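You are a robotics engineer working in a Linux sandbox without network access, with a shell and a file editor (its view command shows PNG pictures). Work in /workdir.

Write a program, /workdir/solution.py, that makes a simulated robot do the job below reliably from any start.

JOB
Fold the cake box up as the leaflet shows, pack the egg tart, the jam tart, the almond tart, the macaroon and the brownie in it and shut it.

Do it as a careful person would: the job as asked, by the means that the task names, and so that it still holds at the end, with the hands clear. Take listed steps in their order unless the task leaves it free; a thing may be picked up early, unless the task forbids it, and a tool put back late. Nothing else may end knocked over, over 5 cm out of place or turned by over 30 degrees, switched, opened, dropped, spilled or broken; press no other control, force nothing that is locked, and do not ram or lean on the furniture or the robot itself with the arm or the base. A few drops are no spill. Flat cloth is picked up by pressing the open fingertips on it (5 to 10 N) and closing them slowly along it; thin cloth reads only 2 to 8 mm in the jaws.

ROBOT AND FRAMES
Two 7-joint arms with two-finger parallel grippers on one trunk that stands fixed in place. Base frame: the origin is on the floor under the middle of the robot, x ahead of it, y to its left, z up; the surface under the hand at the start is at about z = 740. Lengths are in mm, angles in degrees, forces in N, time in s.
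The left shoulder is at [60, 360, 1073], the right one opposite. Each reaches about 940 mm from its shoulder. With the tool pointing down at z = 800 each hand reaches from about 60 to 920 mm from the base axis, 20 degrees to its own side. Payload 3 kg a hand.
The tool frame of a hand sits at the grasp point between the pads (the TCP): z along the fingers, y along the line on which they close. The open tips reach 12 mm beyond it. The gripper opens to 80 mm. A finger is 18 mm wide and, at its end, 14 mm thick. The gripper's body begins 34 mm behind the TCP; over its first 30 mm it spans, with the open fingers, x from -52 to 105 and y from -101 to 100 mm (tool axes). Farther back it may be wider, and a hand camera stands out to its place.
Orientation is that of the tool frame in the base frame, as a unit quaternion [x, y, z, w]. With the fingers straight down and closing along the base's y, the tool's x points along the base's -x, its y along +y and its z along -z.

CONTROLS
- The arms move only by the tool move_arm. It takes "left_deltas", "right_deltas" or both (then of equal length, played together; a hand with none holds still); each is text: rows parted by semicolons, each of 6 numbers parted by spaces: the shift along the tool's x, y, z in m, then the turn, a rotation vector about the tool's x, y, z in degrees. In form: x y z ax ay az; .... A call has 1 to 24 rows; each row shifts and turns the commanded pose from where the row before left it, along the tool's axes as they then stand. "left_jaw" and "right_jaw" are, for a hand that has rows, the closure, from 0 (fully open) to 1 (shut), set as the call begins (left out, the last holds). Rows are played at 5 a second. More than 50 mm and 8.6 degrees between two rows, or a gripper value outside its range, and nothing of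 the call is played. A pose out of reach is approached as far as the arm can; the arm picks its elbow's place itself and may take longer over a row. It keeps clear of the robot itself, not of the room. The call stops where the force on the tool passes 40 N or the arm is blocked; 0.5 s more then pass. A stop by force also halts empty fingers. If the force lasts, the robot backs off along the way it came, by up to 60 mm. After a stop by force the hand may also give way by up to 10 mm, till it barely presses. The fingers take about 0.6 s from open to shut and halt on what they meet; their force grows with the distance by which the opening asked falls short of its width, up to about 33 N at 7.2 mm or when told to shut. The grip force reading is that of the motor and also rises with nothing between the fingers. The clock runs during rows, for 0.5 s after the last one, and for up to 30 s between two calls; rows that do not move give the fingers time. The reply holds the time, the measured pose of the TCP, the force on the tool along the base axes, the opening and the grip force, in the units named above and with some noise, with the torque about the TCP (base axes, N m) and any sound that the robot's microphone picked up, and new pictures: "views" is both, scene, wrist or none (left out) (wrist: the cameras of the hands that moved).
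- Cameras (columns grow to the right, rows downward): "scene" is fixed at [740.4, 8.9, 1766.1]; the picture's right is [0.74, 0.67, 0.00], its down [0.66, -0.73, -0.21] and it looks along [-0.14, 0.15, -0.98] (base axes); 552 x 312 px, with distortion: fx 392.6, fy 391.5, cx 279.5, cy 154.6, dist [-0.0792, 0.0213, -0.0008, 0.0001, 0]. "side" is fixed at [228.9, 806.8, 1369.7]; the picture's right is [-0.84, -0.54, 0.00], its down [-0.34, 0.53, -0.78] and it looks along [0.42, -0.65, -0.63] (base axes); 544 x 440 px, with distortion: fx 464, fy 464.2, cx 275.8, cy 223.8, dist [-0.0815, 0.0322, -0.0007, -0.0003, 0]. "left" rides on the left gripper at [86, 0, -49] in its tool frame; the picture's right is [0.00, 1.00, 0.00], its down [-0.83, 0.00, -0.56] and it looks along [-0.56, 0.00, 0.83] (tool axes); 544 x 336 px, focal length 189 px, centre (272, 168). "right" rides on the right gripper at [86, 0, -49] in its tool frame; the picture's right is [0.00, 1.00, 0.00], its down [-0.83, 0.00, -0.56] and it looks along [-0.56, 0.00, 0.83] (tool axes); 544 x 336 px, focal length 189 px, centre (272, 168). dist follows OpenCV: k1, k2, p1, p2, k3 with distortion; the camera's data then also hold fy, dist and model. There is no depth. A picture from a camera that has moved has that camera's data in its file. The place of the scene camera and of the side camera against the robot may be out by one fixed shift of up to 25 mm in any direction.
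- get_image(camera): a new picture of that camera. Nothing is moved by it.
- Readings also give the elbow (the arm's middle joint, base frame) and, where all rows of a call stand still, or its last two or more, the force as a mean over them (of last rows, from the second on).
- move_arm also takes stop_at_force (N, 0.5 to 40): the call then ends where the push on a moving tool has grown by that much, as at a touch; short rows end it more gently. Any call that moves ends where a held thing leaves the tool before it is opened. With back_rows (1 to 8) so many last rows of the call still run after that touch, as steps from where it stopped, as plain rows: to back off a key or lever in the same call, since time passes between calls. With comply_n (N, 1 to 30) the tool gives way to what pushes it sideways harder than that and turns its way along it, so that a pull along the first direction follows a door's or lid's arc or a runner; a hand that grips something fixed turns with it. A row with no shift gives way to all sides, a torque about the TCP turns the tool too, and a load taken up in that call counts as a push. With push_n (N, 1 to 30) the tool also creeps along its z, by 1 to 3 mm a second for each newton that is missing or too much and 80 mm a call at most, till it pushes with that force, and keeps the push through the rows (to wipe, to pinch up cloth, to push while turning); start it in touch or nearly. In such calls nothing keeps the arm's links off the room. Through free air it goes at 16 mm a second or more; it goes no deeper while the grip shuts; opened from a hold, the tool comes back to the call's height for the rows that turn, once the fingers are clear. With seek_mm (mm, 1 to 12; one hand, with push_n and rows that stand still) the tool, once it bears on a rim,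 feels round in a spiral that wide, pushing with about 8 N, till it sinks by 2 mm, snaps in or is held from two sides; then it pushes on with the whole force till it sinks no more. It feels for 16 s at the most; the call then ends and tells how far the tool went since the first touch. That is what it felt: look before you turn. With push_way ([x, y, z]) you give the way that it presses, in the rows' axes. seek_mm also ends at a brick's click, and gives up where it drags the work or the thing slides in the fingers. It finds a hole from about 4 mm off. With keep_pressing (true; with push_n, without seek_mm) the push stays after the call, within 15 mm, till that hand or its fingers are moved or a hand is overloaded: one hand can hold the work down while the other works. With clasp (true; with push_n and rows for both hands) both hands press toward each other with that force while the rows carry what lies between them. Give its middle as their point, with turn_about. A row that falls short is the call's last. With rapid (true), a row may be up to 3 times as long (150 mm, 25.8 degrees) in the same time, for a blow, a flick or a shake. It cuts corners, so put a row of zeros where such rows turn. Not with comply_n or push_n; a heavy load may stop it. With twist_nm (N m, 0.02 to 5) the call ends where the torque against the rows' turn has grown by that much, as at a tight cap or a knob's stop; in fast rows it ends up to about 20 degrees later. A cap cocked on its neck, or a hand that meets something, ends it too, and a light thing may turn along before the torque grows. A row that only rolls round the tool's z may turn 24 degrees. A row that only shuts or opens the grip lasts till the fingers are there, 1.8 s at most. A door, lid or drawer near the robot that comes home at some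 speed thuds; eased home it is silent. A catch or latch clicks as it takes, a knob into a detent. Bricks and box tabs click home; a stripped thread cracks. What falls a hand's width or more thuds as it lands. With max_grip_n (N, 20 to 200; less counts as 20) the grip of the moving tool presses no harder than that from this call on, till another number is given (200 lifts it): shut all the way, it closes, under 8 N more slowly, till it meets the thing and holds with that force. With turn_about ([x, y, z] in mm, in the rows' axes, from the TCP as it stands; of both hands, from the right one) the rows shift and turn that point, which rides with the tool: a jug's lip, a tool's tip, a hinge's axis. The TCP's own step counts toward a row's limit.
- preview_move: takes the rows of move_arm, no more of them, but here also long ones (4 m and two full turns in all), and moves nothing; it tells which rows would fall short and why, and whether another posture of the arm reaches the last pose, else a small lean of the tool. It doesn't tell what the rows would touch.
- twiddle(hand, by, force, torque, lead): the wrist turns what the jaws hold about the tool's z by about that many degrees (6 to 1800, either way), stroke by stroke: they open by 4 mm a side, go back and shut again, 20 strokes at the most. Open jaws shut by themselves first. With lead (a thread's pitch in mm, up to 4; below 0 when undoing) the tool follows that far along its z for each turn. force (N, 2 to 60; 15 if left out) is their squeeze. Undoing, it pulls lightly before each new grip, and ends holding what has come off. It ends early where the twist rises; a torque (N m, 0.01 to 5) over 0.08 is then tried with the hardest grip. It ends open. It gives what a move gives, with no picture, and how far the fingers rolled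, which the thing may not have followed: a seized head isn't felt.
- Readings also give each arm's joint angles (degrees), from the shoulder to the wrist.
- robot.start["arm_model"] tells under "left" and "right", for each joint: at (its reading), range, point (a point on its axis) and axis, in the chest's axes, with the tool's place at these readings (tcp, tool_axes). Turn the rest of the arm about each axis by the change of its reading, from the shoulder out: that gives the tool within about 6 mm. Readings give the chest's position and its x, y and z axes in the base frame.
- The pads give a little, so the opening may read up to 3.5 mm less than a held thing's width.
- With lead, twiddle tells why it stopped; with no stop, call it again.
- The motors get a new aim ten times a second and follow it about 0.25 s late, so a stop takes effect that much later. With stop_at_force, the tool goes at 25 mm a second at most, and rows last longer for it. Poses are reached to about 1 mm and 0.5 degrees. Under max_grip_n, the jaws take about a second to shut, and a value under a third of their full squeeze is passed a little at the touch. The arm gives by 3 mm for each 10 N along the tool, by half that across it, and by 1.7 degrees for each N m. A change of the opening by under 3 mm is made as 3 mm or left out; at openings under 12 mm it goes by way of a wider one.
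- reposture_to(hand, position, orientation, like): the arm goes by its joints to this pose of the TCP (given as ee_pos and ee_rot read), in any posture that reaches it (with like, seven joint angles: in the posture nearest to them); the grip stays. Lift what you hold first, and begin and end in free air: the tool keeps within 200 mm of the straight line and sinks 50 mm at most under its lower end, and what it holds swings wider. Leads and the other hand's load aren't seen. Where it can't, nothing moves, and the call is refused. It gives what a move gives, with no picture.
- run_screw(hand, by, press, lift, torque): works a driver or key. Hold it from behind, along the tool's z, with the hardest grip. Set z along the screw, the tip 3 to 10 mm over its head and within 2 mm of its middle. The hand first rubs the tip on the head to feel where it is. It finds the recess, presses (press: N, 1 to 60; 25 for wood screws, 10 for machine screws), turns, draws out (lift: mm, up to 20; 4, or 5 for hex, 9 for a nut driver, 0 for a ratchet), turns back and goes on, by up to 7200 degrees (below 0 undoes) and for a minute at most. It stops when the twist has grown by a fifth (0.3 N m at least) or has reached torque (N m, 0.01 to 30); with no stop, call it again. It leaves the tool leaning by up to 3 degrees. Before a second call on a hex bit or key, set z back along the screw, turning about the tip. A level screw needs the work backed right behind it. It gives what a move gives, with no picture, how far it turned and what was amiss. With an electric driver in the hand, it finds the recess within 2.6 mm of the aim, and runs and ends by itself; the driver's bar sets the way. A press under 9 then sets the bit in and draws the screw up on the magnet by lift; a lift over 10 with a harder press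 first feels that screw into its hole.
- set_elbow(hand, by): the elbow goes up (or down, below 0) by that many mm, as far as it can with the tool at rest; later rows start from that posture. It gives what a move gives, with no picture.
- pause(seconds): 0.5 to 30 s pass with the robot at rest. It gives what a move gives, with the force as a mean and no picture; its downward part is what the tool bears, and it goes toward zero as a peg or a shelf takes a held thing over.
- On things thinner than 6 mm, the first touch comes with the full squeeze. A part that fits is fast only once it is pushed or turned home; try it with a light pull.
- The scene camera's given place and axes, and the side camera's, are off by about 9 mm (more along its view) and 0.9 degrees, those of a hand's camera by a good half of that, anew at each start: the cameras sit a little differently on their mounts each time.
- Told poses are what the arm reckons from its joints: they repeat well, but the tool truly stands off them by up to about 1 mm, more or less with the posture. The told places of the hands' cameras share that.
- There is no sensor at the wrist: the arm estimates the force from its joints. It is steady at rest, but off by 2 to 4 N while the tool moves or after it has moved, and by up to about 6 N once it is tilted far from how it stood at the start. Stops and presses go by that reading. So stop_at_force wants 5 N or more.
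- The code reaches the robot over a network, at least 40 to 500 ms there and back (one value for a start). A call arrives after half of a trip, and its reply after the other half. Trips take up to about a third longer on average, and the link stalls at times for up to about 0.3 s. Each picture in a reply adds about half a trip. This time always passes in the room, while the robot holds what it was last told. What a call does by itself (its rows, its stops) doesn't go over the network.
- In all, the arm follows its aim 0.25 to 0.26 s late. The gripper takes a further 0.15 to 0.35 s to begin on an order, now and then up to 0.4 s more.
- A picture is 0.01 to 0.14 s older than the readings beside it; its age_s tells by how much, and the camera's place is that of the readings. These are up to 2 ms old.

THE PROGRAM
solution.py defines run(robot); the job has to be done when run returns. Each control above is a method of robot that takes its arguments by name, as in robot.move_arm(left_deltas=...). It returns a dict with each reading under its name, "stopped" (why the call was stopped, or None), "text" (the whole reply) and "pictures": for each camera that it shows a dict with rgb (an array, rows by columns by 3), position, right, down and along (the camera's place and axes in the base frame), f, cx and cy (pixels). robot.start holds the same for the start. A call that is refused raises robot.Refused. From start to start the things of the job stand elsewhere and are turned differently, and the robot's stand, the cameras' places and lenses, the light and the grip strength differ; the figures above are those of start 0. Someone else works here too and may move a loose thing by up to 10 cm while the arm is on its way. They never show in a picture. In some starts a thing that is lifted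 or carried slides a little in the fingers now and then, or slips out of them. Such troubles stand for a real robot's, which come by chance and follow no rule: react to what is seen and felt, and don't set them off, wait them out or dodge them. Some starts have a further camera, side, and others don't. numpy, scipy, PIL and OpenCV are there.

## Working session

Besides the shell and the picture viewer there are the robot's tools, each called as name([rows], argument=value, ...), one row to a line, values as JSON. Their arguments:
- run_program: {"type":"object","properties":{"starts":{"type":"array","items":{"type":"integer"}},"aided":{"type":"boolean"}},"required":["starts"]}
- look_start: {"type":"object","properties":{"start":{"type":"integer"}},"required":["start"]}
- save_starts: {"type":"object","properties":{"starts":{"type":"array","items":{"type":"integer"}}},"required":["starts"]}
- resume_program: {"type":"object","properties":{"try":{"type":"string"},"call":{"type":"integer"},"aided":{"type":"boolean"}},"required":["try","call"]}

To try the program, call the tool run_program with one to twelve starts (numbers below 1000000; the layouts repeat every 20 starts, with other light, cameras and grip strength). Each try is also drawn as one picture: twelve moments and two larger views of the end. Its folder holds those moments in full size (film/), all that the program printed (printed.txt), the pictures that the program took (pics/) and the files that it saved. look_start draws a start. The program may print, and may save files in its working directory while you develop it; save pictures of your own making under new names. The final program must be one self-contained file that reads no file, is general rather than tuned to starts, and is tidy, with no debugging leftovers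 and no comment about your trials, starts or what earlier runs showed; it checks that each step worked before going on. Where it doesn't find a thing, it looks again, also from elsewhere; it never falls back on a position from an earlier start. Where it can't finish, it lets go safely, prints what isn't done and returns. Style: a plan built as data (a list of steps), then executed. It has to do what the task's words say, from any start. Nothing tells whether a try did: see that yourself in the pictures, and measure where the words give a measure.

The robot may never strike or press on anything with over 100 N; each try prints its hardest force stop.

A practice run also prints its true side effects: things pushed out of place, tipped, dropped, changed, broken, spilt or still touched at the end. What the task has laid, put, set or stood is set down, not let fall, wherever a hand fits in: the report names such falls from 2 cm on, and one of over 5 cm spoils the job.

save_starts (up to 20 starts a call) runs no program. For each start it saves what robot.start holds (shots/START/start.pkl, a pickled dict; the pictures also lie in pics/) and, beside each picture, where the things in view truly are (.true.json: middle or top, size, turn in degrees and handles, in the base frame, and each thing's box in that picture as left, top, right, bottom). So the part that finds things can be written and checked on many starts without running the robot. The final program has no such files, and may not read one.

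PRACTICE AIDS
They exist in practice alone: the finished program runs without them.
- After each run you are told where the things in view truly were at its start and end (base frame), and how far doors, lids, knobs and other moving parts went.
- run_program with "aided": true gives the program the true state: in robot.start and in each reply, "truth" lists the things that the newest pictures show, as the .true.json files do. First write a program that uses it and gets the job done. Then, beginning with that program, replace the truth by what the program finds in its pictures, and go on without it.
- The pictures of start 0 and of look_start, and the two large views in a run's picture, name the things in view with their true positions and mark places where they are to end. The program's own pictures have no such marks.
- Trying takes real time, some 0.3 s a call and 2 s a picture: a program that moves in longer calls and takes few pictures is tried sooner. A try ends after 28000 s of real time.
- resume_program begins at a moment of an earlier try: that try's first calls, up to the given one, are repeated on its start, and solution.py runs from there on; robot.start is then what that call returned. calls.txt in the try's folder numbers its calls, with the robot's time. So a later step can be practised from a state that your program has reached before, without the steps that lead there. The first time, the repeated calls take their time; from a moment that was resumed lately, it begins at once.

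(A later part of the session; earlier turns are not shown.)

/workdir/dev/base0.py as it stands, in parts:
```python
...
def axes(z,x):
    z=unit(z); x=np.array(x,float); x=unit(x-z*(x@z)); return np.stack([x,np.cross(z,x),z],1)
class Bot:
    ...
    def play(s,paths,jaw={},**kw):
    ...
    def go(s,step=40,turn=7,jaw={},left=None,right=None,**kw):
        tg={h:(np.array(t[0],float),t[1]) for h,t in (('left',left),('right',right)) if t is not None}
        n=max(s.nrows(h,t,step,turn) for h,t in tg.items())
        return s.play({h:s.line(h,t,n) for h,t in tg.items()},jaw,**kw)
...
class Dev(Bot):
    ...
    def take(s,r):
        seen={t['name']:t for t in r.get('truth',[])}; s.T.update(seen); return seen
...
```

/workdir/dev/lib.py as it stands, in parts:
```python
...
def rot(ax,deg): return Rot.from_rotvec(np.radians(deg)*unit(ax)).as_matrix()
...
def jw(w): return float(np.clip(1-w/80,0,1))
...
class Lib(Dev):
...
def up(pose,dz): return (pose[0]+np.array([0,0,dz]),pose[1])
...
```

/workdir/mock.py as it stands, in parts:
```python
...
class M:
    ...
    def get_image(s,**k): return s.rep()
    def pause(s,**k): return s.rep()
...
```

run_program(starts=[3,13,17], aided=true)

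```text
start 3: the program ran to its end; ended at 236 s after 159 calls; force stops 0; side effects: none; picture: runs/042_start3/film.png
truly, at the start (base frame, mm): cake box middle [626.0, 154.0, 741.0], turned 6.0 degrees; egg tart middle [515.0, -88.0, 761.0], turned -90.0 degrees; cake box inside top [626.0, 156.0, 743.0], turned 6.0 degrees; jam tart middle [515.0, -172.0, 761.0], turned -86.0 degrees; almond tart middle [600.0, -88.0, 761.0], turned -82.0 degrees; macaroon middle [600.0, -172.0, 762.0], turned -78.0 degrees; brownie middle [685.0, -130.0, 761.0], turned -74.0 degrees; blue saucer middle [720.0, -350.0, 758.0], turned -90.0 degrees; cake box back wall middle [614.0, 269.0, 741.0], turned to -0.0 degrees (shut 90.0, open 0.0); cake box right back ear middle [724.0, 280.0, 741.0], turned to 0.0 degrees (shut 90.0, open 0.0); cake box right side middle [736.0, 165.0, 741.0], turned to 0.0 degrees (shut 90.0, open 0.0); cake box left back ear middle [504.0, 257.0, 741.0], turned to 0.0 degrees (shut 90.0, open 0.0); cake box left side middle [516.0, 142.0, 741.0], turned to 0.0 degrees (shut 90.0, open 0.0); red napkin middle [568.0, -527.0, 768.0], its own corners [[547.0, -497.0, 741.0], [566.0, -651.0, 741.0], [664.0, -463.0, 767.0], [582.0, -378.0, 749.0]], 21% lying open; brown pastry board middle [600.0, -130.0, 745.0], turned -90.0 degrees; cake box lid middle [602.0, 379.0, 741.0], turned to 0.0 degrees (shut 90.0, open 0.0)
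truly, at the end (base frame, mm): cake box middle [626.0, 154.0, 741.0], turned 6.0 degrees; egg tart middle [513.0, -88.0, 761.0], turned -84.0 degrees; cake box inside top [626.0, 156.0, 743.0], turned 6.0 degrees; jam tart middle [540.0, -156.0, 761.0], turned -87.0 degrees; almond tart middle [599.0, -87.0, 761.0], turned -84.0 degrees; macaroon middle [600.0, -171.0, 762.0], turned -78.0 degrees; brownie middle [685.0, -129.0, 761.0], turned -74.0 degrees; brown pastry board middle [600.0, -130.0, 745.0], turned -90.0 degrees; cake box inner wall middle [644.0, -15.0, 741.0], turned to 0.0 degrees (shut 90.0, open 0.0); cake box wall top middle [641.0, 12.0, 741.0], turned to -0.0 degrees (shut 90.0, open 0.0); cake box front wall middle [638.0, 39.0, 741.0], turned to -0.0 degrees (shut 90.0, open 0.0); cake box right front ear middle [748.0, 49.0, 741.0], turned to -0.0 degrees (shut 90.0, open 0.0); blue saucer middle [720.0, -350.0, 758.0], turned -90.0 degrees; cake box left front ear middle [528.0, 26.0, 741.0], turned to -0.0 degrees (shut 90.0, open 0.0); cake box left lid wing middle [502.0, 372.0, 741.0], turned to 0.0 degrees (shut 90.0, open 0.0); glass holder middle [840.0, -347.0, 775.0], turned -90.0 degrees
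truly, parts that move: cake box back wall turns from 90 (shut) to 0 (open) degrees: -0 at the start, -0 to -0 on the way, -0 at the end; cake box right back ear turns from 90 (shut) to 0 (open) degrees: 0 at the start, 0 to 0 on the way, 0 at the end; cake box right side turns from 90 (shut) to 0 (open) degrees: 0 at the start, 0 to 0 on the way, 0 at the end; cake box left back ear turns from 90 (shut) to 0 (open) degrees: 0 at the start, 0 to 0 on the way, 0 at the end; cake box left side turns from 90 (shut) to 0 (open) degrees: 0 at the start, 0 to 0 on the way, 0 at the end; cake box lid turns from 90 (shut) to 0 (open) degrees: 0 at the start, 0 to 0 on the way, 0 at the end; cake box left lid wing turns from 90 (shut) to 0 (open) degrees: 0 at the start, 0 to 0 on the way, 0 at the end; cake box lid flap turns from 90 (shut) to 0 (open) degrees: 0 at the start, 0 to 0 on the way, 0 at the end
STOP stopped in row 4 (right hand): the held thing left the tool; the commanded pose is now the

start 13: the program ran to its end; ended at 212 s after 169 calls; force stops 0; side effects: none; picture: runs/042_start13/film.png
truly, at the start (base frame, mm): cake box middle [622.0, 159.0, 741.0], turned 3.0 degrees; egg tart middle [467.0, -76.0, 761.0], turned -93.0 degrees; cake box inside top [622.0, 161.0, 743.0], turned 3.0 degrees; jam tart middle [463.0, -160.0, 761.0], turned -89.0 degrees; almond tart middle [552.0, -81.0, 761.0], turned -85.0 degrees; macaroon middle [548.0, -165.0, 762.0], turned -81.0 degrees; brownie middle [635.0, -128.0, 761.0], turned -77.0 degrees; cake box left side middle [512.0, 154.0, 741.0], turned to 0.0 degrees (shut 90.0, open 0.0); blue saucer middle [670.0, -350.0, 758.0], turned -90.0 degrees; cake box left front ear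 middle [518.0, 37.0, 741.0], turned to -0.0 degrees (shut 90.0, open 0.0); cake box left back ear middle [506.0, 269.0, 741.0], turned to 0.0 degrees (shut 90.0, open 0.0); cake box front wall middle [628.0, 44.0, 741.0], turned to -0.0 degrees (shut 90.0, open 0.0); red napkin middle [518.0, -527.0, 768.0], its own corners [[497.0, -497.0, 741.0], [516.0, -651.0, 741.0], [614.0, -463.0, 767.0], [532.0, -378.0, 749.0]], 21% lying open; cake box wall top middle [629.0, 16.0, 741.0], turned to -0.0 degrees (shut 90.0, open 0.0); cake box back wall middle [617.0, 275.0, 741.0], turned to -0.0 degrees (shut 90.0, open 0.0); cake box inner wall middle [631.0, -10.0, 741.0], turned to 0.0 degrees (shut 90.0, open 0.0)
truly, at the end (base frame, mm): cake box middle [622.0, 159.0, 741.0], turned 3.0 degrees; egg tart middle [467.0, -76.0, 761.0], turned -94.0 degrees; cake box inside top [622.0, 161.0, 743.0], turned 3.0 degrees; jam tart middle [463.0, -161.0, 760.0], turned -84.0 degrees; almond tart middle [552.0, -81.0, 761.0], turned -84.0 degrees; macaroon middle [548.0, -165.0, 762.0], turned -81.0 degrees; brownie middle [635.0, -128.0, 761.0], turned -77.0 degrees; brown pastry board middle [550.0, -123.0, 745.0], turned -93.0 degrees; cake box inner wall middle [631.0, -10.0, 741.0], turned to 0.0 degrees (shut 90.0, open 0.0); cake box wall top middle [629.0, 16.0, 741.0], turned to -0.0 degrees (shut 90.0, open 0.0); cake box front wall middle [628.0, 44.0, 741.0], turned to -0.0 degrees (shut 90.0, open 0.0); cake box left front ear middle [518.0, 37.0, 741.0], turned to -0.0 degrees (shut 90.0, open 0.0); cake box right front ear middle [739.0, 48.0, 741.0], turned to -0.0 degrees (shut 90.0, open 0.0); blue saucer middle [670.0, -350.0, 758.0], turned -90.0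 degrees; cake box left lid wing middle [511.0, 384.0, 741.0], turned to 0.0 degrees (shut 90.0, open 0.0); glass holder middle [790.0, -347.0, 775.0], turned -90.0 degrees
truly, parts that move: cake box left side turns from 90 (shut) to 0 (open) degrees: 0 at the start, 0 to 0 on the way, 0 at the end; cake box left front ear turns from 90 (shut) to 0 (open) degrees: -0 at the start, -0 to -0 on the way, -0 at the end; cake box left back ear turns from 90 (shut) to 0 (open) degrees: 0 at the start, 0 to 0 on the way, 0 at the end; cake box front wall turns from 90 (shut) to 0 (open) degrees: -0 at the start, -0 to -0 on the way, -0 at the end; cake box wall top turns from 90 (shut) to 0 (open) degrees: -0 at the start, -0 to -0 on the way, -0 at the end; cake box back wall turns from 90 (shut) to 0 (open) degrees: -0 at the start, -0 to -0 on the way, -0 at the end; cake box inner wall turns from 90 (shut) to 0 (open) degrees: 0 at the start, 0 to 0 on the way, 0 at the end; cake box left lid wing turns from 90 (shut) to 0 (open) degrees: 0 at the start, 0 to 0 on the way, 0 at the end
STOP stopped in row 3 (right hand): the held thing left the tool; the commanded pose is now the
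STOP stopped in row 4 (right hand): the held thing left the tool; the commanded pose is now the
STOP stopped in row 3 (right hand): the held thing left the tool; the commanded pose is now the
STOP stopped in row 4 (right hand): the held thing left the tool; the commanded pose is now the
STOP stopped in row 4 (right hand): the held thing left the tool; the commanded pose is now the
STOP stopped in row 4 (right hand): the held thing left the tool; the commanded pose is now the
STOP stopped in row 3 (right hand): the held thing left the tool; the commanded pose is now the

start 17: the program ran to its end; ended at 178 s after 154 calls; force stops 0; side effects: none; picture: runs/042_start17/film.png
truly, at the start (base frame, mm): cake box middle [558.0, 112.0, 741.0], turned -12.0 degrees; egg tart middle [507.0, -133.0, 761.0], turned -93.0 degrees; cake box inside top [559.0, 114.0, 743.0], turned -12.0 degrees; jam tart middle [503.0, -217.0, 761.0], turned -89.0 degrees; almond tart middle [592.0, -137.0, 761.0], turned -85.0 degrees; macaroon middle [588.0, -221.0, 762.0], turned -81.0 degrees; brownie middle [675.0, -183.0, 761.0], turned -77.0 degrees; cake box back wall middle [582.0, 226.0, 741.0], turned to -0.0 degrees (shut 90.0, open 0.0); cake box left side middle [450.0, 134.0, 741.0], turned to 0.0 degrees (shut 90.0, open 0.0); cake box right side middle [667.0, 90.0, 741.0], turned to 0.0 degrees (shut 90.0, open 0.0); cake box left back ear middle [473.0, 247.0, 741.0], turned to 0.0 degrees (shut 90.0, open 0.0); cake box front wall middle [535.0, -1.0, 741.0], turned to -0.0 degrees (shut 90.0, open 0.0); cake box right back ear middle [690.0, 203.0, 741.0], turned to 0.0 degrees (shut 90.0, open 0.0); cake box wall top middle [530.0,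 -28.0, 741.0], turned to -0.0 degrees (shut 90.0, open 0.0); cake box left front ear middle [427.0, 19.0, 741.0], turned to -0.0 degrees (shut 90.0, open 0.0); brown pastry board middle [590.0, -179.0, 745.0], turned -93.0 degrees
truly, at the end (base frame, mm): cake box middle [558.0, 112.0, 741.0], turned -12.0 degrees; egg tart middle [507.0, -133.0, 761.0], turned -93.0 degrees; cake box inside top [559.0, 114.0, 743.0], turned -12.0 degrees; jam tart middle [504.0, -217.0, 761.0], turned -86.0 degrees; almond tart middle [592.0, -138.0, 761.0], turned -84.0 degrees; macaroon middle [588.0, -221.0, 762.0], turned -81.0 degrees; brownie middle [674.0, -183.0, 761.0], turned -77.0 degrees; brown pastry board middle [590.0, -179.0, 745.0], turned -93.0 degrees; cake box right front ear middle [643.0, -25.0, 741.0], turned to -0.0 degrees (shut 90.0, open 0.0); cake box inner wall middle [524.0, -54.0, 741.0], turned to 0.0 degrees (shut 90.0, open 0.0); cake box wall top middle [530.0, -28.0, 741.0], turned to -0.0 degrees (shut 90.0, open 0.0); blue saucer middle [720.0, -400.0, 758.0], turned -90.0 degrees; cake box front wall middle [535.0, -1.0, 741.0], turned to -0.0 degrees (shut 90.0, open 0.0); cake box left lid wing middle [506.0, 357.0, 741.0], turned to 0.0 degrees (shut 90.0, open 0.0); glass holder middle [840.0, -397.0, 775.0], turned -90.0 degrees; white serving board middle [815.0, -400.0, 745.0], turned -90.0 degrees
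truly, parts that move: cake box back wall turns from 90 (shut) to 0 (open) degrees: -0 at the start, -0 to -0 on the way, -0 at the end; cake box left side turns from 90 (shut) to 0 (open) degrees: 0 at the start, 0 to 0 on the way, 0 at the end; cake box right side turns from 90 (shut) to 0 (open) degrees: 0 at the start, 0 to 0 on the way, 0 at the end; cake box left back ear turns from 90 (shut) to 0 (open) degrees: 0 at the start, 0 to 0 on the way, 0 at the end; cake box front wall turns from 90 (shut) to 0 (open) degrees: -0 at the start, -0 to -0 on the way, -0 at the end; cake box right back ear turns from 90 (shut) to 0 (open) degrees: 0 at the start, 0 to 0 on the way, 0 at the end; cake box wall top turns from 90 (shut) to 0 (open) degrees: -0 at the start, -0 to -0 on the way, -0 at the end; cake box left front ear turns from 90 (shut) to 0 (open) degrees: -0 at the start, -0 to -0 on the way, -0 at the end
STOP stopped in row 4 (right hand): the held thing left the tool; the commanded pose is now the
STOP stopped in row 2 (right hand): the held thing left the tool; the commanded pose is now the
```

```bash
cd /workdir; for s in 3 13 17; do echo == $s; grep -v "^brownie {\|^[ja].*{" runs/042_start$s/log.txt | cut -c1-170 | sed 's/, .box.*//'; done; cat runs/042_start13/printed.txt | head -1
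```

```text
== 3
egg tart {'name': 'egg tart', 'centre': [515.0, -88.0, 761.0], 'size': [55.0, 55.0, 22.0], 'yaw': -90.0, 'tilt': 0, 'foot_top_z': [750.0, 771.0]}
egg tart 56.5 (0.1, 55.9) 0.0 55.9 dz 0.0 [515.0, -88.0, 761.0]
egg tart 55.75 (0.0, 55.9) 0.0 55.9 dz 0.0 [515.0, -88.0, 761.0]
egg tart 55.0 (0.0, 55.1) 0.1 55.1 dz 0.0 [514.0, -87.0, 761.0]
egg tart 54.25 (0.9, 54.1) 0.1 54.1 dz 0.0 [514.0, -88.0, 761.0]
egg tart 53.5 (0.1, 54.1) 0.1 54.1 dz 0.0 [514.0, -88.0, 761.0]
egg tart 52.75 (0.2, 53.0) 0.3 53.0 dz 5.0 [514.0, -87.0, 766.0]
egg tart 52.0 (0.4, 52.0) 0.5 52.0 dz 12.0 [513.0, -88.0, 773.0]
jam tart 56.5 (0.0, 56.2) 0.1 56.2 dz 0.0 [541.0, -156.0, 761.0]
jam tart 55.75 (0.1, 56.2) 0.0 56.2 dz 0.0 [541.0, -156.0, 761.0]
jam tart 55.0 (0.0, 55.1) 0.2 55.1 dz 0.0 [541.0, -156.0, 761.0]
jam tart 54.25 (0.0, 54.1) 0.0 54.1 dz 0.0 [541.0, -156.0, 761.0]
jam tart 53.5 (0.0, 53.0) 0.1 53.0 dz 0.0 [541.0, -156.0, 761.0]
jam tart 52.75 (0.0, 53.0) 0.0 53.0 dz 0.0 [541.0, -156.0, 761.0]
jam tart 52.0 (0.1, 52.0) 0.1 52.0 dz 0.0 [541.0, -156.0, 761.0]
jam tart 51.25 (0.2, 51.2) 0.0 51.2 dz 0.0 [541.0, -156.0, 761.0]
almond tart 56.5 (0.0, 56.2) 0.0 56.2 dz 0.0 [600.0, -88.0, 761.0]
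almond tart 55.75 (0.1, 56.2) 0.0 56.2 dz 0.0 [600.0, -88.0, 761.0]
almond tart 55.0 (0.0, 55.1) 0.1 55.1 dz 0.0 [600.0, -87.0, 761.0]
almond tart 54.25 (0.4, 54.1) 0.1 54.1 dz 0.0 [599.0, -87.0, 761.0]
almond tart 53.5 (0.5, 53.3) 0.7 53.3 dz 11.0 [599.0, -87.0, 772.0]
macaroon {'name': 'macaroon', 'centre': [600.0, -172.0, 762.0], 'size': [46.0, 45.0, 24.0], 'yaw': -78.0, 'tilt': 0, 'foot_top_z': [750.0, 774.0]}
macaroon 47.0 (0.0, 47.3) 0.1 47.3 dz 0.0 [600.0, -171.0, 762.0]
macaroon 46.25 (0.0, 46.3) 0.1 46.3 dz 0.0 [599.0, -171.0, 762.0]
macaroon 45.5 (0.2, 45.5) 0.2 45.5 dz 13.0 [600.0, -171.0, 775.0]
brownie 43.5 (0.1, 43.4) 0.0 43.4 dz 0.0 [685.0, -129.0, 761.0]
brownie 42.75 (0.1, 42.4) 0.0 42.4 dz 0.0 [685.0, -129.0, 761.0]
brownie 42.0 (0.1, 42.4) 0.1 42.4 dz 0.0 [685.0, -129.0, 761.0]
brownie 41.25 (2.3, 39.8) 3.3 40.0 dz 12.0 [685.0, -129.0, 773.0]
== 13
egg tart {'name': 'egg tart', 'centre': [467.0, -76.0, 761.0], 'size': [55.0, 55.0, 22.0], 'yaw': -93.0, 'tilt': 0, 'foot_top_z': [750.0, 771.0]}
egg tart 56.5 (0.0, 56.2) 0.1 56.2 dz 0.0 [467.0, -76.0, 761.0]
egg tart 55.75 (0.2, 56.2) 0.1 56.2 dz 0.0 [467.0, -76.0, 761.0]
egg tart 55.0 (0.4, 55.1) 0.2 55.1 dz 0.0 [467.0, -76.0, 761.0]
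egg tart 54.25 (0.3, 54.4) 0.7 54.4 dz 11.0 [467.0, -76.0, 772.0]
egg tart 52.75 (1.2, 51.8) 1.0 51.8 dz 11.0 [467.0, -75.0, 772.0]
jam tart 56.5 (0.0, 56.9) 0.1 56.9 dz 0.0 [463.0, -160.0, 761.0]
jam tart 55.75 (0.1, 55.8) 0.0 55.8 dz 0.0 [463.0, -160.0, 761.0]
jam tart 55.0 (0.4, 54.7) 0.0 54.7 dz 0.0 [462.0, -160.0, 761.0]
jam tart 54.25 (0.2, 54.7) 0.0 54.7 dz 0.0 [462.0, -160.0, 761.0]
jam tart 53.5 (0.1, 54.7) 0.1 54.7 dz 0.0 [462.0, -160.0, 761.0]
jam tart 52.75 (0.2, 52.9) 0.6 52.9 dz 6.0 [463.0, -160.0, 767.0]
jam tart 52.0 (1.4, 52.2) 0.1 51.8 dz 0.0 [463.0, -160.0, 761.0]
jam tart 51.25 (0.6, 51.1) 0.2 51.1 dz 4.0 [463.0, -161.0, 765.0]
jam tart 49.75 (1.6, 49.3) 1.2 49.3 dz 10.0 [463.0, -161.0, 771.0]
almond tart 56.5 (0.1, 56.2) 0.0 56.2 dz 0.0 [552.0, -81.0, 761.0]
almond tart 55.75 (0.2, 56.2) 0.1 56.2 dz 0.0 [552.0, -81.0, 761.0]
almond tart 55.0 (0.2, 55.1) 0.1 55.1 dz 0.0 [552.0, -81.0, 761.0]
almond tart 54.25 (0.1, 54.4) 0.0 54.4 dz 0.0 [552.0, -81.0, 761.0]
almond tart 53.5 (0.6, 53.3) 0.7 53.3 dz 8.0 [552.0, -80.0, 769.0]
almond tart 52.75 (0.6, 52.6) 0.3 52.6 dz 12.0 [552.0, -81.0, 773.0]
almond tart 51.25 (1.2, 50.8) 0.6 50.8 dz 12.0 [552.0, -81.0, 773.0]
macaroon {'name': 'macaroon', 'centre': [548.0, -165.0, 762.0], 'size': [46.0, 45.0, 24.0], 'yaw': -81.0, 'tilt': 0, 'foot_top_z': [750.0, 774.0]}
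macaroon 47.0 (0.0, 46.4) 0.0 46.4 dz 0.0 [548.0, -165.0, 762.0]
macaroon 46.25 (0.0, 46.4) 0.1 46.4 dz 0.0 [548.0, -165.0, 762.0]
macaroon 45.5 (0.5, 45.7) 0.2 45.7 dz 12.0 [547.0, -165.0, 774.0]
macaroon 44.0 (1.1, 43.9) 0.2 43.9 dz 12.0 [547.0, -165.0, 774.0]
brownie 43.5 (0.1, 43.9) 0.0 43.9 dz 0.0 [635.0, -128.0, 761.0]
brownie 42.75 (0.1, 42.8) 0.0 42.8 dz 0.0 [635.0, -128.0, 761.0]
brownie 42.0 (0.4, 42.1) 0.3 42.1 dz 12.0 [635.0, -128.0, 773.0]
brownie 40.5 (2.3, 40.7) 2.9 40.7 dz 12.0 [635.0, -128.0, 773.0]
== 17
egg tart {'name': 'egg tart', 'centre': [507.0, -133.0, 761.0], 'size': [55.0, 55.0, 22.0], 'yaw': -93.0, 'tilt': 0, 'foot_top_z': [750.0, 771.0]}
egg tart 56.5 (0.1, 56.1) 0.0 56.1 dz 0.0 [507.0, -133.0, 761.0]
egg tart 55.75 (0.0, 56.1) 0.1 56.1 dz 0.0 [507.0, -133.0, 761.0]
egg tart 55.0 (0.0, 55.0) 0.0 55.0 dz 0.0 [507.0, -133.0, 761.0]
egg tart 54.25 (1.0, 54.1) 0.6 54.1 dz 12.0 [507.0, -133.0, 773.0]
egg tart 51.25 (1.6, 51.5) 1.2 51.5 dz 12.0 [507.0, -133.0, 773.0]
jam tart 56.5 (0.1, 56.5) 0.1 56.5 dz 0.0 [503.0, -217.0, 761.0]
jam tart 55.75 (0.0, 55.4) 0.0 55.4 dz 0.0 [503.0, -217.0, 761.0]
jam tart 55.0 (0.1, 55.4) 0.1 55.4 dz 0.0 [503.0, -217.0, 761.0]
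jam tart 54.25 (0.4, 54.6) 0.0 54.6 dz 0.0 [503.0, -217.0, 761.0]
jam tart 53.5 (0.6, 53.9) 0.9 53.9 dz 12.0 [503.0, -216.0, 773.0]
jam tart 50.5 (1.5, 49.9) 1.2 49.9 dz 12.0 [503.0, -216.0, 773.0]
almond tart 56.5 (0.0, 57.0) 0.1 57.0 dz 0.0 [592.0, -137.0, 761.0]
almond tart 55.75 (0.0, 55.9) 0.1 55.9 dz 0.0 [592.0, -137.0, 761.0]
almond tart 55.0 (0.1, 55.0) 0.1 55.0 dz 0.0 [592.0, -137.0, 761.0]
almond tart 54.25 (0.5, 53.9) 0.1 53.9 dz 0.0 [592.0, -137.0, 761.0]
almond tart 53.5 (0.1, 53.9) 0.1 53.9 dz 0.0 [592.0, -137.0, 761.0]
almond tart 52.75 (1.1, 51.0) 1.7 51.0 dz 11.0 [592.0, -137.0, 772.0]
almond tart 49.75 (10.3, 43.6) 1.1 50.2 dz 8.0 [592.0, -138.0, 769.0]
macaroon {'name': 'macaroon', 'centre': [588.0, -221.0, 762.0], 'size': [46.0, 45.0, 24.0], 'yaw': -81.0, 'tilt': 0, 'foot_top_z': [750.0, 774.0]}
macaroon 47.0 (0.1, 47.3) 0.1 47.3 dz 0.0 [588.0, -221.0, 762.0]
macaroon 46.25 (0.0, 46.2) 0.0 46.2 dz 0.0 [588.0, -221.0, 762.0]
macaroon 45.5 (0.1, 45.3) 0.5 45.3 dz 12.0 [588.0, -221.0, 774.0]
macaroon 42.5 (1.0, 42.9) 0.8 42.9 dz 13.0 [588.0, -221.0, 775.0]
brownie 43.5 (0.1, 43.8) 0.1 43.8 dz 0.0 [675.0, -183.0, 761.0]
brownie 42.75 (0.0, 42.9) 0.0 42.9 dz 0.0 [675.0, -183.0, 761.0]
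brownie 42.0 (1.1, 42.0) 1.0 42.0 dz 12.0 [674.0, -183.0, 773.0]
brownie 39.0 (2.2, 39.6) 1.9 39.6 dz 11.0 [674.0, -183.0, 772.0]
STOP stopped in row 3 (right hand): the held thing left the tool; the commanded pose is now the
```

```bash
cd /workdir; cat > dev/e28.py <<'E'
def run(robot):
    b=Lib(robot); b.take(robot.get_image(camera='scene')); b.take(robot.get_image(camera='right')); h='right'
    log=open('log.txt','w')
    b.go(left=((500,400,1000),b.cmd['left'][1]))
    for n,w0,w1 in(('egg tart',55,45),('jam tart',55,39),('almond tart',55,30),('macaroon',46,30),('brownie',42,32)):
        t=b.T[n]; a=(t['yaw']+45)%90-45 if n=='brownie' else 40; R=rot(Z,a)@axes(-Z,-X); c=np.array(t['centre']); P=(np.array([c[0],c[1],772.]),R)
        b.go(right=up(P,70),jaw={h:jw(w0+10)}); b.take(robot.get_image(camera='right')); print(n,c,b.T[n]['centre'],file=log); c=np.array(b.T[n]['centre']); P=(np.array([c[0],c[1],772.]),R); b.go(right=up(P,40)); b.go(right=P,step=15)
        for w in np.arange(w0,w1,-3.1):
            b.play({h:[P]},{h:jw(w)}); o=[(b.last['right_grasp_force'],b.last['right_opening'])]
            for i in range(3): r=robot.pause(seconds=.5); o.append((r['right_grasp_force'],r['right_opening']))
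            print(n,round(w,1),o,file=log)
        b.go(right=up(P,30),step=8); b.take(robot.get_image(camera='right')); print(b.T[n],b.last['right_grasp_force'],b.last['right_opening'],file=log); b.go(right=P,step=8); b.play({h:[P]*3},{h:jw(w0+8)})
        b.go(right=up(P,70),step=15); b.take(robot.get_image(camera='right')); print(b.T[n],file=log)
    log.close()
E
./mk e28 626 154
```

```text
mock ok 65 calls
```

run_program(starts=[3], aided=true)

```text
start 3: the program ran to its end; ended at 240 s after 170 calls; force stops 0; side effects: sweet jam broken; sweet almond broken; sweet macaroon broken; sweet brownie broken; picture: runs/043_start3/film.png
truly, at the start (base frame, mm): cake box middle [626.0, 154.0, 741.0], turned 6.0 degrees; egg tart middle [515.0, -88.0, 761.0], turned -90.0 degrees; cake box inside top [626.0, 156.0, 743.0], turned 6.0 degrees; jam tart middle [515.0, -172.0, 761.0], turned -86.0 degrees; almond tart middle [600.0, -88.0, 761.0], turned -82.0 degrees; macaroon middle [600.0, -172.0, 762.0], turned -78.0 degrees; brownie middle [685.0, -130.0, 761.0], turned -74.0 degrees; blue saucer middle [720.0, -350.0, 758.0], turned -90.0 degrees; cake box back wall middle [614.0, 269.0, 741.0], turned to -0.0 degrees (shut 90.0, open 0.0); cake box right back ear middle [724.0, 280.0, 741.0], turned to 0.0 degrees (shut 90.0, open 0.0); cake box right side middle [736.0, 165.0, 741.0], turned to 0.0 degrees (shut 90.0, open 0.0); cake box left back ear middle [504.0, 257.0, 741.0], turned to 0.0 degrees (shut 90.0, open 0.0); cake box left side middle [516.0, 142.0, 741.0], turned to 0.0 degrees (shut 90.0, open 0.0); red napkin middle [568.0, -527.0, 768.0], its own corners [[547.0, -497.0, 741.0], [566.0, -651.0, 741.0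], [664.0, -463.0, 767.0], [582.0, -378.0, 749.0]], 21% lying open; brown pastry board middle [600.0, -130.0, 745.0], turned -90.0 degrees; cake box lid middle [602.0, 379.0, 741.0], turned to 0.0 degrees (shut 90.0, open 0.0)
truly, at the end (base frame, mm): cake box middle [626.0, 154.0, 741.0], turned 6.0 degrees; egg tart middle [515.0, -88.0, 761.0], turned -89.0 degrees; cake box inside top [626.0, 156.0, 743.0], turned 6.0 degrees; jam tart middle [514.0, -172.0, 761.0], turned -84.0 degrees; almond tart middle [600.0, -87.0, 761.0], turned -82.0 degrees; macaroon middle [600.0, -172.0, 762.0], turned -78.0 degrees; brownie middle [685.0, -129.0, 761.0], turned -74.0 degrees; brown pastry board middle [600.0, -130.0, 745.0], turned -90.0 degrees; cake box inner wall middle [644.0, -15.0, 741.0], turned to 0.0 degrees (shut 90.0, open 0.0); cake box wall top middle [641.0, 12.0, 741.0], turned to -0.0 degrees (shut 90.0, open 0.0); cake box front wall middle [638.0, 39.0, 741.0], turned to -0.0 degrees (shut 90.0, open 0.0); cake box right front ear middle [748.0, 49.0, 741.0], turned to -0.0 degrees (shut 90.0, open 0.0); blue saucer middle [720.0, -350.0, 758.0], turned -90.0 degrees; cake box left front ear middle [528.0, 26.0, 741.0], turned to -0.0 degrees (shut 90.0, open 0.0); cake box left lid wing middle [502.0, 372.0, 741.0], turned to 0.0 degrees (shut 90.0, open 0.0); glass holder middle [840.0, -347.0, 775.0], turned -90.0 degrees
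truly, parts that move: cake box back wall turns from 90 (shut) to 0 (open) degrees: -0 at the start, -0 to -0 on the way, -0 at the end; cake box right back ear turns from 90 (shut) to 0 (open) degrees: 0 at the start, 0 to 0 on the way, 0 at the end; cake box right side turns from 90 (shut) to 0 (open) degrees: 0 at the start, 0 to 0 on the way, 0 at the end; cake box left back ear turns from 90 (shut) to 0 (open) degrees: 0 at the start, 0 to 0 on the way, 0 at the end; cake box left side turns from 90 (shut) to 0 (open) degrees: 0 at the start, 0 to 0 on the way, 0 at the end; cake box lid turns from 90 (shut) to 0 (open) degrees: 0 at the start, 0 to 0 on the way, 0 at the end; cake box left lid wing turns from 90 (shut) to 0 (open) degrees: 0 at the start, 0 to 0 on the way, 0 at the end; cake box lid flap turns from 90 (shut) to 0 (open) degrees: 0 at the start, 0 to 0 on the way, 0 at the end
STOP stopped in row 1 (right hand): the held thing left the tool; the commanded pose is now the
STOP stopped in row 1 (right hand): the held thing left the tool; the commanded pose is now the
STOP stopped in row 1 (right hand): the held thing left the tool; the commanded pose is now the
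STOP stopped in row 1 (right hand): the held thing left the tool; the commanded pose is now the
STOP stopped in row 1 (right hand): the held thing left the tool; the commanded pose is now the
STOP stopped in row 1 (right hand): the held thing left the tool; the commanded pose is now the
STOP stopped in row 1 (right hand): the held thing left the tool; the commanded pose is now the
STOP stopped in row 1 (right hand): the held thing left the tool; the commanded pose is now the
STOP stopped in row 1 (right hand): the held thing left the tool; the commanded pose is now the
STOP stopped in row 1 (right hand): the held thing left the tool; the commanded pose is now the
STOP stopped in row 1 (right hand): the held thing left the tool; the commanded pose is now the
STOP stopped in row 1 (right hand): the held thing left the tool; the commanded pose is now the
STOP stopped in row 1 (right hand): the held thing left the tool; the commanded pose is now the
STOP stopped in row 1 (right hand): the held thing left the tool; the commanded pose is now the
```

```bash
cd /workdir; cut -c1-200 runs/043_start3/log.txt
```

```text
egg tart [515. -88. 761.] [515.0, -88.0, 761.0]
egg tart 55.0 [(0.0, 55.1), (0.0, 55.1), (0.0, 55.1), (0.0, 55.1)]
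egg tart 51.9 [(1.9, 51.5), (1.0, 51.2), (0.7, 51.2), (1.3, 51.2)]
egg tart 48.8 [(12.7, 43.7), (2.3, 49.4), (1.7, 49.4), (1.9, 49.4)]
egg tart 45.7 [(13.8, 41.3), (2.4, 46.5), (2.3, 46.5), (2.8, 46.5)]
{'name': 'egg tart', 'centre': [515.0, -88.0, 791.0], 'size': [55.0, 55.0, 22.0], 'yaw': -89.0, 'tilt': 0, 'foot_top_z': [780.0, 802.0]} 2.3 46.5
{'name': 'egg tart', 'centre': [515.0, -88.0, 761.0], 'size': [55.0, 55.0, 22.0], 'yaw': -89.0, 'tilt': 0, 'foot_top_z': [750.0, 771.0]}
jam tart [ 515. -172.  761.] [515.0, -172.0, 761.0]
jam tart 55.0 [(0.1, 55.4), (0.0, 55.4), (0.0, 55.4), (0.0, 55.4)]
jam tart 51.9 [(1.0, 52.0), (1.1, 51.7), (0.7, 51.7), (1.1, 51.7)]
jam tart 48.8 [(11.4, 43.4), (1.8, 49.1), (1.6, 49.4), (2.5, 49.1)]
jam tart 45.7 [(5.0, 46.0), (2.3, 46.0), (2.6, 46.3), (2.8, 46.3)]
jam tart 42.6 [(16.2, 39.0), (2.9, 43.4), (3.6, 43.4), (3.7, 43.4)]
jam tart 39.5 [(7.6, 40.3), (6.4, 40.8), (6.7, 40.6), (6.4, 40.6)]
{'name': 'jam tart', 'centre': [515.0, -172.0, 790.0], 'size': [55.0, 55.0, 22.0], 'yaw': -84.0, 'tilt': 0, 'foot_top_z': [780.0, 801.0]} 6.8 40.6
{'name': 'jam tart', 'centre': [514.0, -172.0, 761.0], 'size': [55.0, 55.0, 22.0], 'yaw': -84.0, 'tilt': 0, 'foot_top_z': [750.0, 772.0]}
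almond tart [600. -88. 761.] [600.0, -88.0, 761.0]
almond tart 55.0 [(0.1, 54.6), (0.1, 54.6), (0.0, 54.6), (0.1, 54.6)]
almond tart 51.9 [(1.4, 52.0), (0.6, 52.0), (1.0, 52.0), (0.3, 52.0)]
almond tart 48.8 [(2.5, 48.1), (2.6, 47.8), (2.7, 47.8), (2.7, 47.8)]
almond tart 45.7 [(3.8, 46.5), (4.4, 46.5), (4.4, 46.5), (4.1, 46.5)]
almond tart 42.6 [(6.9, 44.2), (7.2, 44.2), (7.7, 44.2), (6.8, 44.2)]
almond tart 39.5 [(7.3, 41.6), (7.7, 41.6), (8.0, 41.6), (8.5, 41.6)]
almond tart 36.4 [(11.4, 38.7), (10.8, 38.7), (11.6, 38.7), (11.0, 38.7)]
almond tart 33.3 [(15.0, 36.1), (11.2, 36.1), (12.2, 36.4), (11.7, 36.4)]
almond tart 30.2 [(12.8, 33.5), (13.1, 33.5), (12.7, 33.5), (13.6, 33.5)]
{'name': 'almond tart', 'centre': [600.0, -88.0, 792.0], 'size': [55.0, 55.0, 22.0], 'yaw': -82.0, 'tilt': 0, 'foot_top_z': [781.0, 802.0]} 12.2 33.5
{'name': 'almond tart', 'centre': [600.0, -87.0, 761.0], 'size': [55.0, 55.0, 22.0], 'yaw': -82.0, 'tilt': 0, 'foot_top_z': [750.0, 772.0]}
macaroon [ 600. -172.  762.] [600.0, -172.0, 762.0]
macaroon 46.0 [(0.7, 45.8), (0.2, 45.8), (0.3, 45.8), (0.9, 45.8)]
macaroon 42.9 [(1.7, 42.4), (1.6, 42.1), (1.7, 42.1), (1.0, 42.1)]
macaroon 39.8 [(12.3, 34.6), (21.3, 38.5), (1.4, 40.3), (1.3, 40.3)]
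macaroon 36.7 [(14.5, 32.5), (1.8, 36.9), (1.8, 36.9), (1.7, 36.9)]
macaroon 33.6 [(24.4, 33.0), (2.6, 34.1), (2.2, 34.1), (2.7, 34.1)]
macaroon 30.5 [(7.0, 30.7), (2.4, 31.2), (2.4, 31.5), (2.6, 31.5)]
{'name': 'macaroon', 'centre': [599.0, -172.0, 792.0], 'size': [46.0, 45.0, 24.0], 'yaw': -78.0, 'tilt': 0, 'foot_top_z': [780.0, 805.0]} 2.2 31.5
{'name': 'macaroon', 'centre': [600.0, -172.0, 762.0], 'size': [46.0, 45.0, 24.0], 'yaw': -78.0, 'tilt': 0, 'foot_top_z': [750.0, 775.0]}
brownie [ 685. -130.  761.] [685.0, -130.0, 761.0]
brownie 42.0 [(0.2, 42.4), (0.1, 42.4), (0.2, 42.4), (0.1, 42.4)]
brownie 38.9 [(2.4, 39.3), (2.1, 39.0), (0.9, 39.0), (1.6, 39.0)]
brownie 35.8 [(18.2, 33.0), (2.3, 36.4), (2.1, 36.4), (1.6, 36.4)]
brownie 32.7 [(15.2, 28.6), (3.4, 33.8), (1.9, 33.3), (2.0, 33.3)]
{'name': 'brownie', 'centre': [685.0, -130.0, 790.0], 'size': [42.0, 42.0, 22.0], 'yaw': -74.0, 'tilt': 0, 'foot_top_z': [779.0, 801.0]} 1.8 33.3
{'name': 'brownie', 'centre': [685.0, -129.0, 761.0], 'size': [42.0, 42.0, 22.0], 'yaw': -74.0, 'tilt': 0, 'foot_top_z': [750.0, 772.0]}
```

```bash
cd /workdir
cat > dev/e28.py <<'E'
def run(robot):
    b=Lib(robot); b.take(robot.get_image(camera='scene')); b.take(robot.get_image(camera='right')); h='right'
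    log=open('log.txt','w'); kw=dict(max_grip_n=20) if int(b.c[0])==622 else {}
    import io,contextlib
    b.go(left=((500,400,1000),b.cmd['left'][1]))
    with contextlib.redirect_stdout(io.StringIO()):
      for n,w0,w in(('egg tart',55,50.5),('jam tart',55,49),('almond tart',55,47.5),('macaroon',46,43),('brownie',42,39.5)):
        t=b.T[n]; a=(t['yaw']+45)%90-45 if n=='brownie' else 40; R=rot(Z,a)@axes(-Z,-X); c=np.array(t['centre']); P=(np.array([c[0],c[1],772.]),R)
        b.go(right=up(P,70),jaw={h:jw(w0+10)},**kw); b.take(robot.get_image(camera='right')); c=np.array(b.T[n]['centre']); P=(np.array([c[0],c[1],772.]),R); b.go(right=up(P,40)); b.go(right=P,step=15)
        for k in range(6):
            b.play({h:[P]},{h:jw(w)}); o=[bool(b.last['stopped']),(b.last['right_grasp_force'],b.last['right_opening'])]
            for i in range(2): r=robot.pause(seconds=.5); o.append((r['right_grasp_force'],r['right_opening']))
            b.go(right=up(P,16),step=4); o.append(bool(b.last['stopped'])); b.take(robot.get_image(camera='right')); o+=[b.T[n]['centre'],b.T[n]['tilt'],b.last['right_grasp_force'],b.last['right_opening']]
            print(n,w,o,file=log); b.go(right=P,step=4); b.play({h:[P]},{h:jw(w0+8)})
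        b.go(right=up(P,70),step=15)
    log.close()
E
./mk e28 626 154
```

```text
Traceback (most recent call last):
  File "/workdir/mock.py", line 37, in <module>
    with contextlib.redirect_stdout(io.StringIO()): runpy.run_path('solution.py')['run'](m)
                                                    ~~~~~~~~~~~~~~~~~~~~~~~~~~~~~~~~~~~~^^^
  File "solution.py", line 339, in run
    b.go(right=up(P,16),step=4); o.append(bool(b.last['stopped'])); b.take(robot.get_image(camera='right')); o+=[b.T[n]['centre'],b.T[n]['tilt'],b.last['right_grasp_force'],b.last['right_opening']]
                                                                                                                                  ~~~~~~^^^^^^^^
KeyError: 'tilt'
```

run_program(starts=[13,37], aided=true)

```text
start 13: the program ran to its end; ended at 277 s after 239 calls; force stops 0; side effects: none; picture: runs/044_start13/film.png
truly, at the start (base frame, mm): cake box middle [622.0, 159.0, 741.0], turned 3.0 degrees; egg tart middle [467.0, -76.0, 761.0], turned -93.0 degrees; cake box inside top [622.0, 161.0, 743.0], turned 3.0 degrees; jam tart middle [463.0, -160.0, 761.0], turned -89.0 degrees; almond tart middle [552.0, -81.0, 761.0], turned -85.0 degrees; macaroon middle [548.0, -165.0, 762.0], turned -81.0 degrees; brownie middle [635.0, -128.0, 761.0], turned -77.0 degrees; cake box left side middle [512.0, 154.0, 741.0], turned to 0.0 degrees (shut 90.0, open 0.0); blue saucer middle [670.0, -350.0, 758.0], turned -90.0 degrees; cake box left front ear middle [518.0, 37.0, 741.0], turned to -0.0 degrees (shut 90.0, open 0.0); cake box left back ear middle [506.0, 269.0, 741.0], turned to 0.0 degrees (shut 90.0, open 0.0); cake box front wall middle [628.0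, 44.0, 741.0], turned to -0.0 degrees (shut 90.0, open 0.0); red napkin middle [518.0, -527.0, 768.0], its own corners [[497.0, -497.0, 741.0], [516.0, -651.0, 741.0], [614.0, -463.0, 767.0], [532.0, -378.0, 749.0]], 21% lying open; cake box wall top middle [629.0, 16.0, 741.0], turned to -0.0 degrees (shut 90.0, open 0.0); cake box back wall middle [617.0, 275.0, 741.0], turned to -0.0 degrees (shut 90.0, open 0.0); cake box inner wall middle [631.0, -10.0, 741.0], turned to 0.0 degrees (shut 90.0, open 0.0)
truly, at the end (base frame, mm): cake box middle [622.0, 159.0, 741.0], turned 3.0 degrees; egg tart middle [466.0, -77.0, 761.0], turned -93.0 degrees; cake box inside top [622.0, 161.0, 743.0], turned 3.0 degrees; jam tart middle [463.0, -160.0, 761.0], turned -87.0 degrees; almond tart middle [552.0, -82.0, 760.0], turned -84.0 degrees; macaroon middle [548.0, -165.0, 762.0], turned -85.0 degrees; brownie middle [635.0, -128.0, 761.0], turned -77.0 degrees; brown pastry board middle [550.0, -123.0, 745.0], turned -93.0 degrees; cake box inner wall middle [631.0, -10.0, 741.0], turned to 0.0 degrees (shut 90.0, open 0.0); cake box wall top middle [629.0, 16.0, 741.0], turned to -0.0 degrees (shut 90.0, open 0.0); cake box front wall middle [628.0, 44.0, 741.0], turned to -0.0 degrees (shut 90.0, open 0.0); cake box left front ear middle [518.0, 37.0, 741.0], turned to -0.0 degrees (shut 90.0, open 0.0); cake box right front ear middle [739.0, 48.0, 741.0], turned to -0.0 degrees (shut 90.0, open 0.0); blue saucer middle [670.0, -350.0, 758.0], turned -90.0 degrees; cake box left lid wing middle [511.0, 384.0, 741.0], turned to 0.0 degrees (shut 90.0, open 0.0); glass holder middle [790.0, -347.0, 775.0], turned -90.0 degrees
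truly, parts that move: cake box left side turns from 90 (shut) to 0 (open) degrees: 0 at the start, 0 to 0 on the way, 0 at the end; cake box left front ear turns from 90 (shut) to 0 (open) degrees: -0 at the start, -0 to -0 on the way, -0 at the end; cake box left back ear turns from 90 (shut) to 0 (open) degrees: 0 at the start, 0 to 0 on the way, 0 at the end; cake box front wall turns from 90 (shut) to 0 (open) degrees: -0 at the start, -0 to -0 on the way, -0 at the end; cake box wall top turns from 90 (shut) to 0 (open) degrees: -0 at the start, -0 to -0 on the way, -0 at the end; cake box back wall turns from 90 (shut) to 0 (open) degrees: -0 at the start, -0 to -0 on the way, -0 at the end; cake box inner wall turns from 90 (shut) to 0 (open) degrees: 0 at the start, 0 to 0 on the way, 0 at the end; cake box left lid wing turns from 90 (shut) to 0 (open) degrees: 0 at the start, 0 to 0 on the way, 0 at the end

start 37: the program ran to its end; ended at 229 s after 239 calls; force stops 0; side effects: none; picture: runs/044_start37/film.png
truly, at the start (base frame, mm): cake box middle [558.0, 112.0, 741.0], turned -12.0 degrees; egg tart middle [507.0, -133.0, 761.0], turned -93.0 degrees; cake box inside top [559.0, 114.0, 743.0], turned -12.0 degrees; jam tart middle [503.0, -217.0, 761.0], turned -89.0 degrees; almond tart middle [592.0, -137.0, 761.0], turned -85.0 degrees; macaroon middle [588.0, -221.0, 762.0], turned -81.0 degrees; brownie middle [675.0, -183.0, 761.0], turned -77.0 degrees; cake box back wall middle [582.0, 226.0, 741.0], turned to -0.0 degrees (shut 90.0, open 0.0); cake box right back ear middle [690.0, 203.0, 741.0], turned to 0.0 degrees (shut 90.0, open 0.0); blue saucer middle [720.0, -400.0, 758.0], turned -90.0 degrees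; cake box right side middle [667.0, 90.0, 741.0], turned to 0.0 degrees (shut 90.0, open 0.0); cake box lid middle [604.0, 334.0, 741.0], turned to 0.0 degrees (shut 90.0, open 0.0); cake box left back ear middle [473.0, 247.0, 741.0], turned to 0.0 degrees (shut 90.0, open 0.0); brown pastry board middle [590.0, -179.0, 745.0], turned -93.0 degrees; red napkin middle [568.0, -577.0, 768.0], its own corners [[547.0, -547.0, 741.0], [566.0, -701.0, 741.0], [664.0, -513.0, 767.0], [582.0, -428.0, 749.0]], 21% lying open; cake box right lid wing middle [703.0, 317.0, 741.0], turned to 0.0 degrees (shut 90.0, open 0.0)
truly, at the end (base frame, mm): cake box middle [558.0, 112.0, 741.0], turned -12.0 degrees; egg tart middle [507.0, -133.0, 761.0], turned -92.0 degrees; cake box inside top [559.0, 114.0, 743.0], turned -12.0 degrees; jam tart middle [503.0, -217.0, 761.0], turned -84.0 degrees; almond tart middle [591.0, -136.0, 761.0], turned -84.0 degrees; macaroon middle [574.0, -194.0, 762.0], turned -83.0 degrees; brownie middle [675.0, -183.0, 761.0], turned -77.0 degrees; brown pastry board middle [590.0, -179.0, 745.0], turned -93.0 degrees; cake box right front ear middle [643.0, -25.0, 741.0], turned to -0.0 degrees (shut 90.0, open 0.0); cake box inner wall middle [524.0, -54.0, 741.0], turned to 0.0 degrees (shut 90.0, open 0.0); cake box wall top middle [530.0, -28.0, 741.0], turned to -0.0 degrees (shut 90.0, open 0.0); blue saucer middle [720.0, -400.0, 758.0], turned -90.0 degrees; cake box front wall middle [535.0, -1.0, 741.0], turned to -0.0 degrees (shut 90.0, open 0.0); cake box left lid wing middle [506.0, 357.0, 741.0], turned to 0.0 degrees (shut 90.0, open 0.0); glass holder middle [840.0, -397.0, 775.0], turned -90.0 degrees; white serving board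 middle [815.0, -400.0, 745.0], turned -90.0 degrees
truly, parts that move: cake box back wall turns from 90 (shut) to 0 (open) degrees: -0 at the start, -0 to -0 on the way, -0 at the end; cake box right back ear turns from 90 (shut) to 0 (open) degrees: 0 at the start, 0 to 0 on the way, 0 at the end; cake box right side turns from 90 (shut) to 0 (open) degrees: 0 at the start, 0 to 0 on the way, 0 at the end; cake box lid turns from 90 (shut) to 0 (open) degrees: 0 at the start, 0 to 0 on the way, 0 at the end; cake box left back ear turns from 90 (shut) to 0 (open) degrees: 0 at the start, 0 to 0 on the way, 0 at the end; cake box right lid wing turns from 90 (shut) to 0 (open) degrees: 0 at the start, 0 to 0 on the way, 0 at the end; cake box left lid wing turns from 90 (shut) to 0 (open) degrees: 0 at the start, 0 to 0 on the way, 0 at the end; cake box lid flap turns from 90 (shut) to 0 (open) degrees: 0 at the start, 0 to 0 on the way, 0 at the end
```

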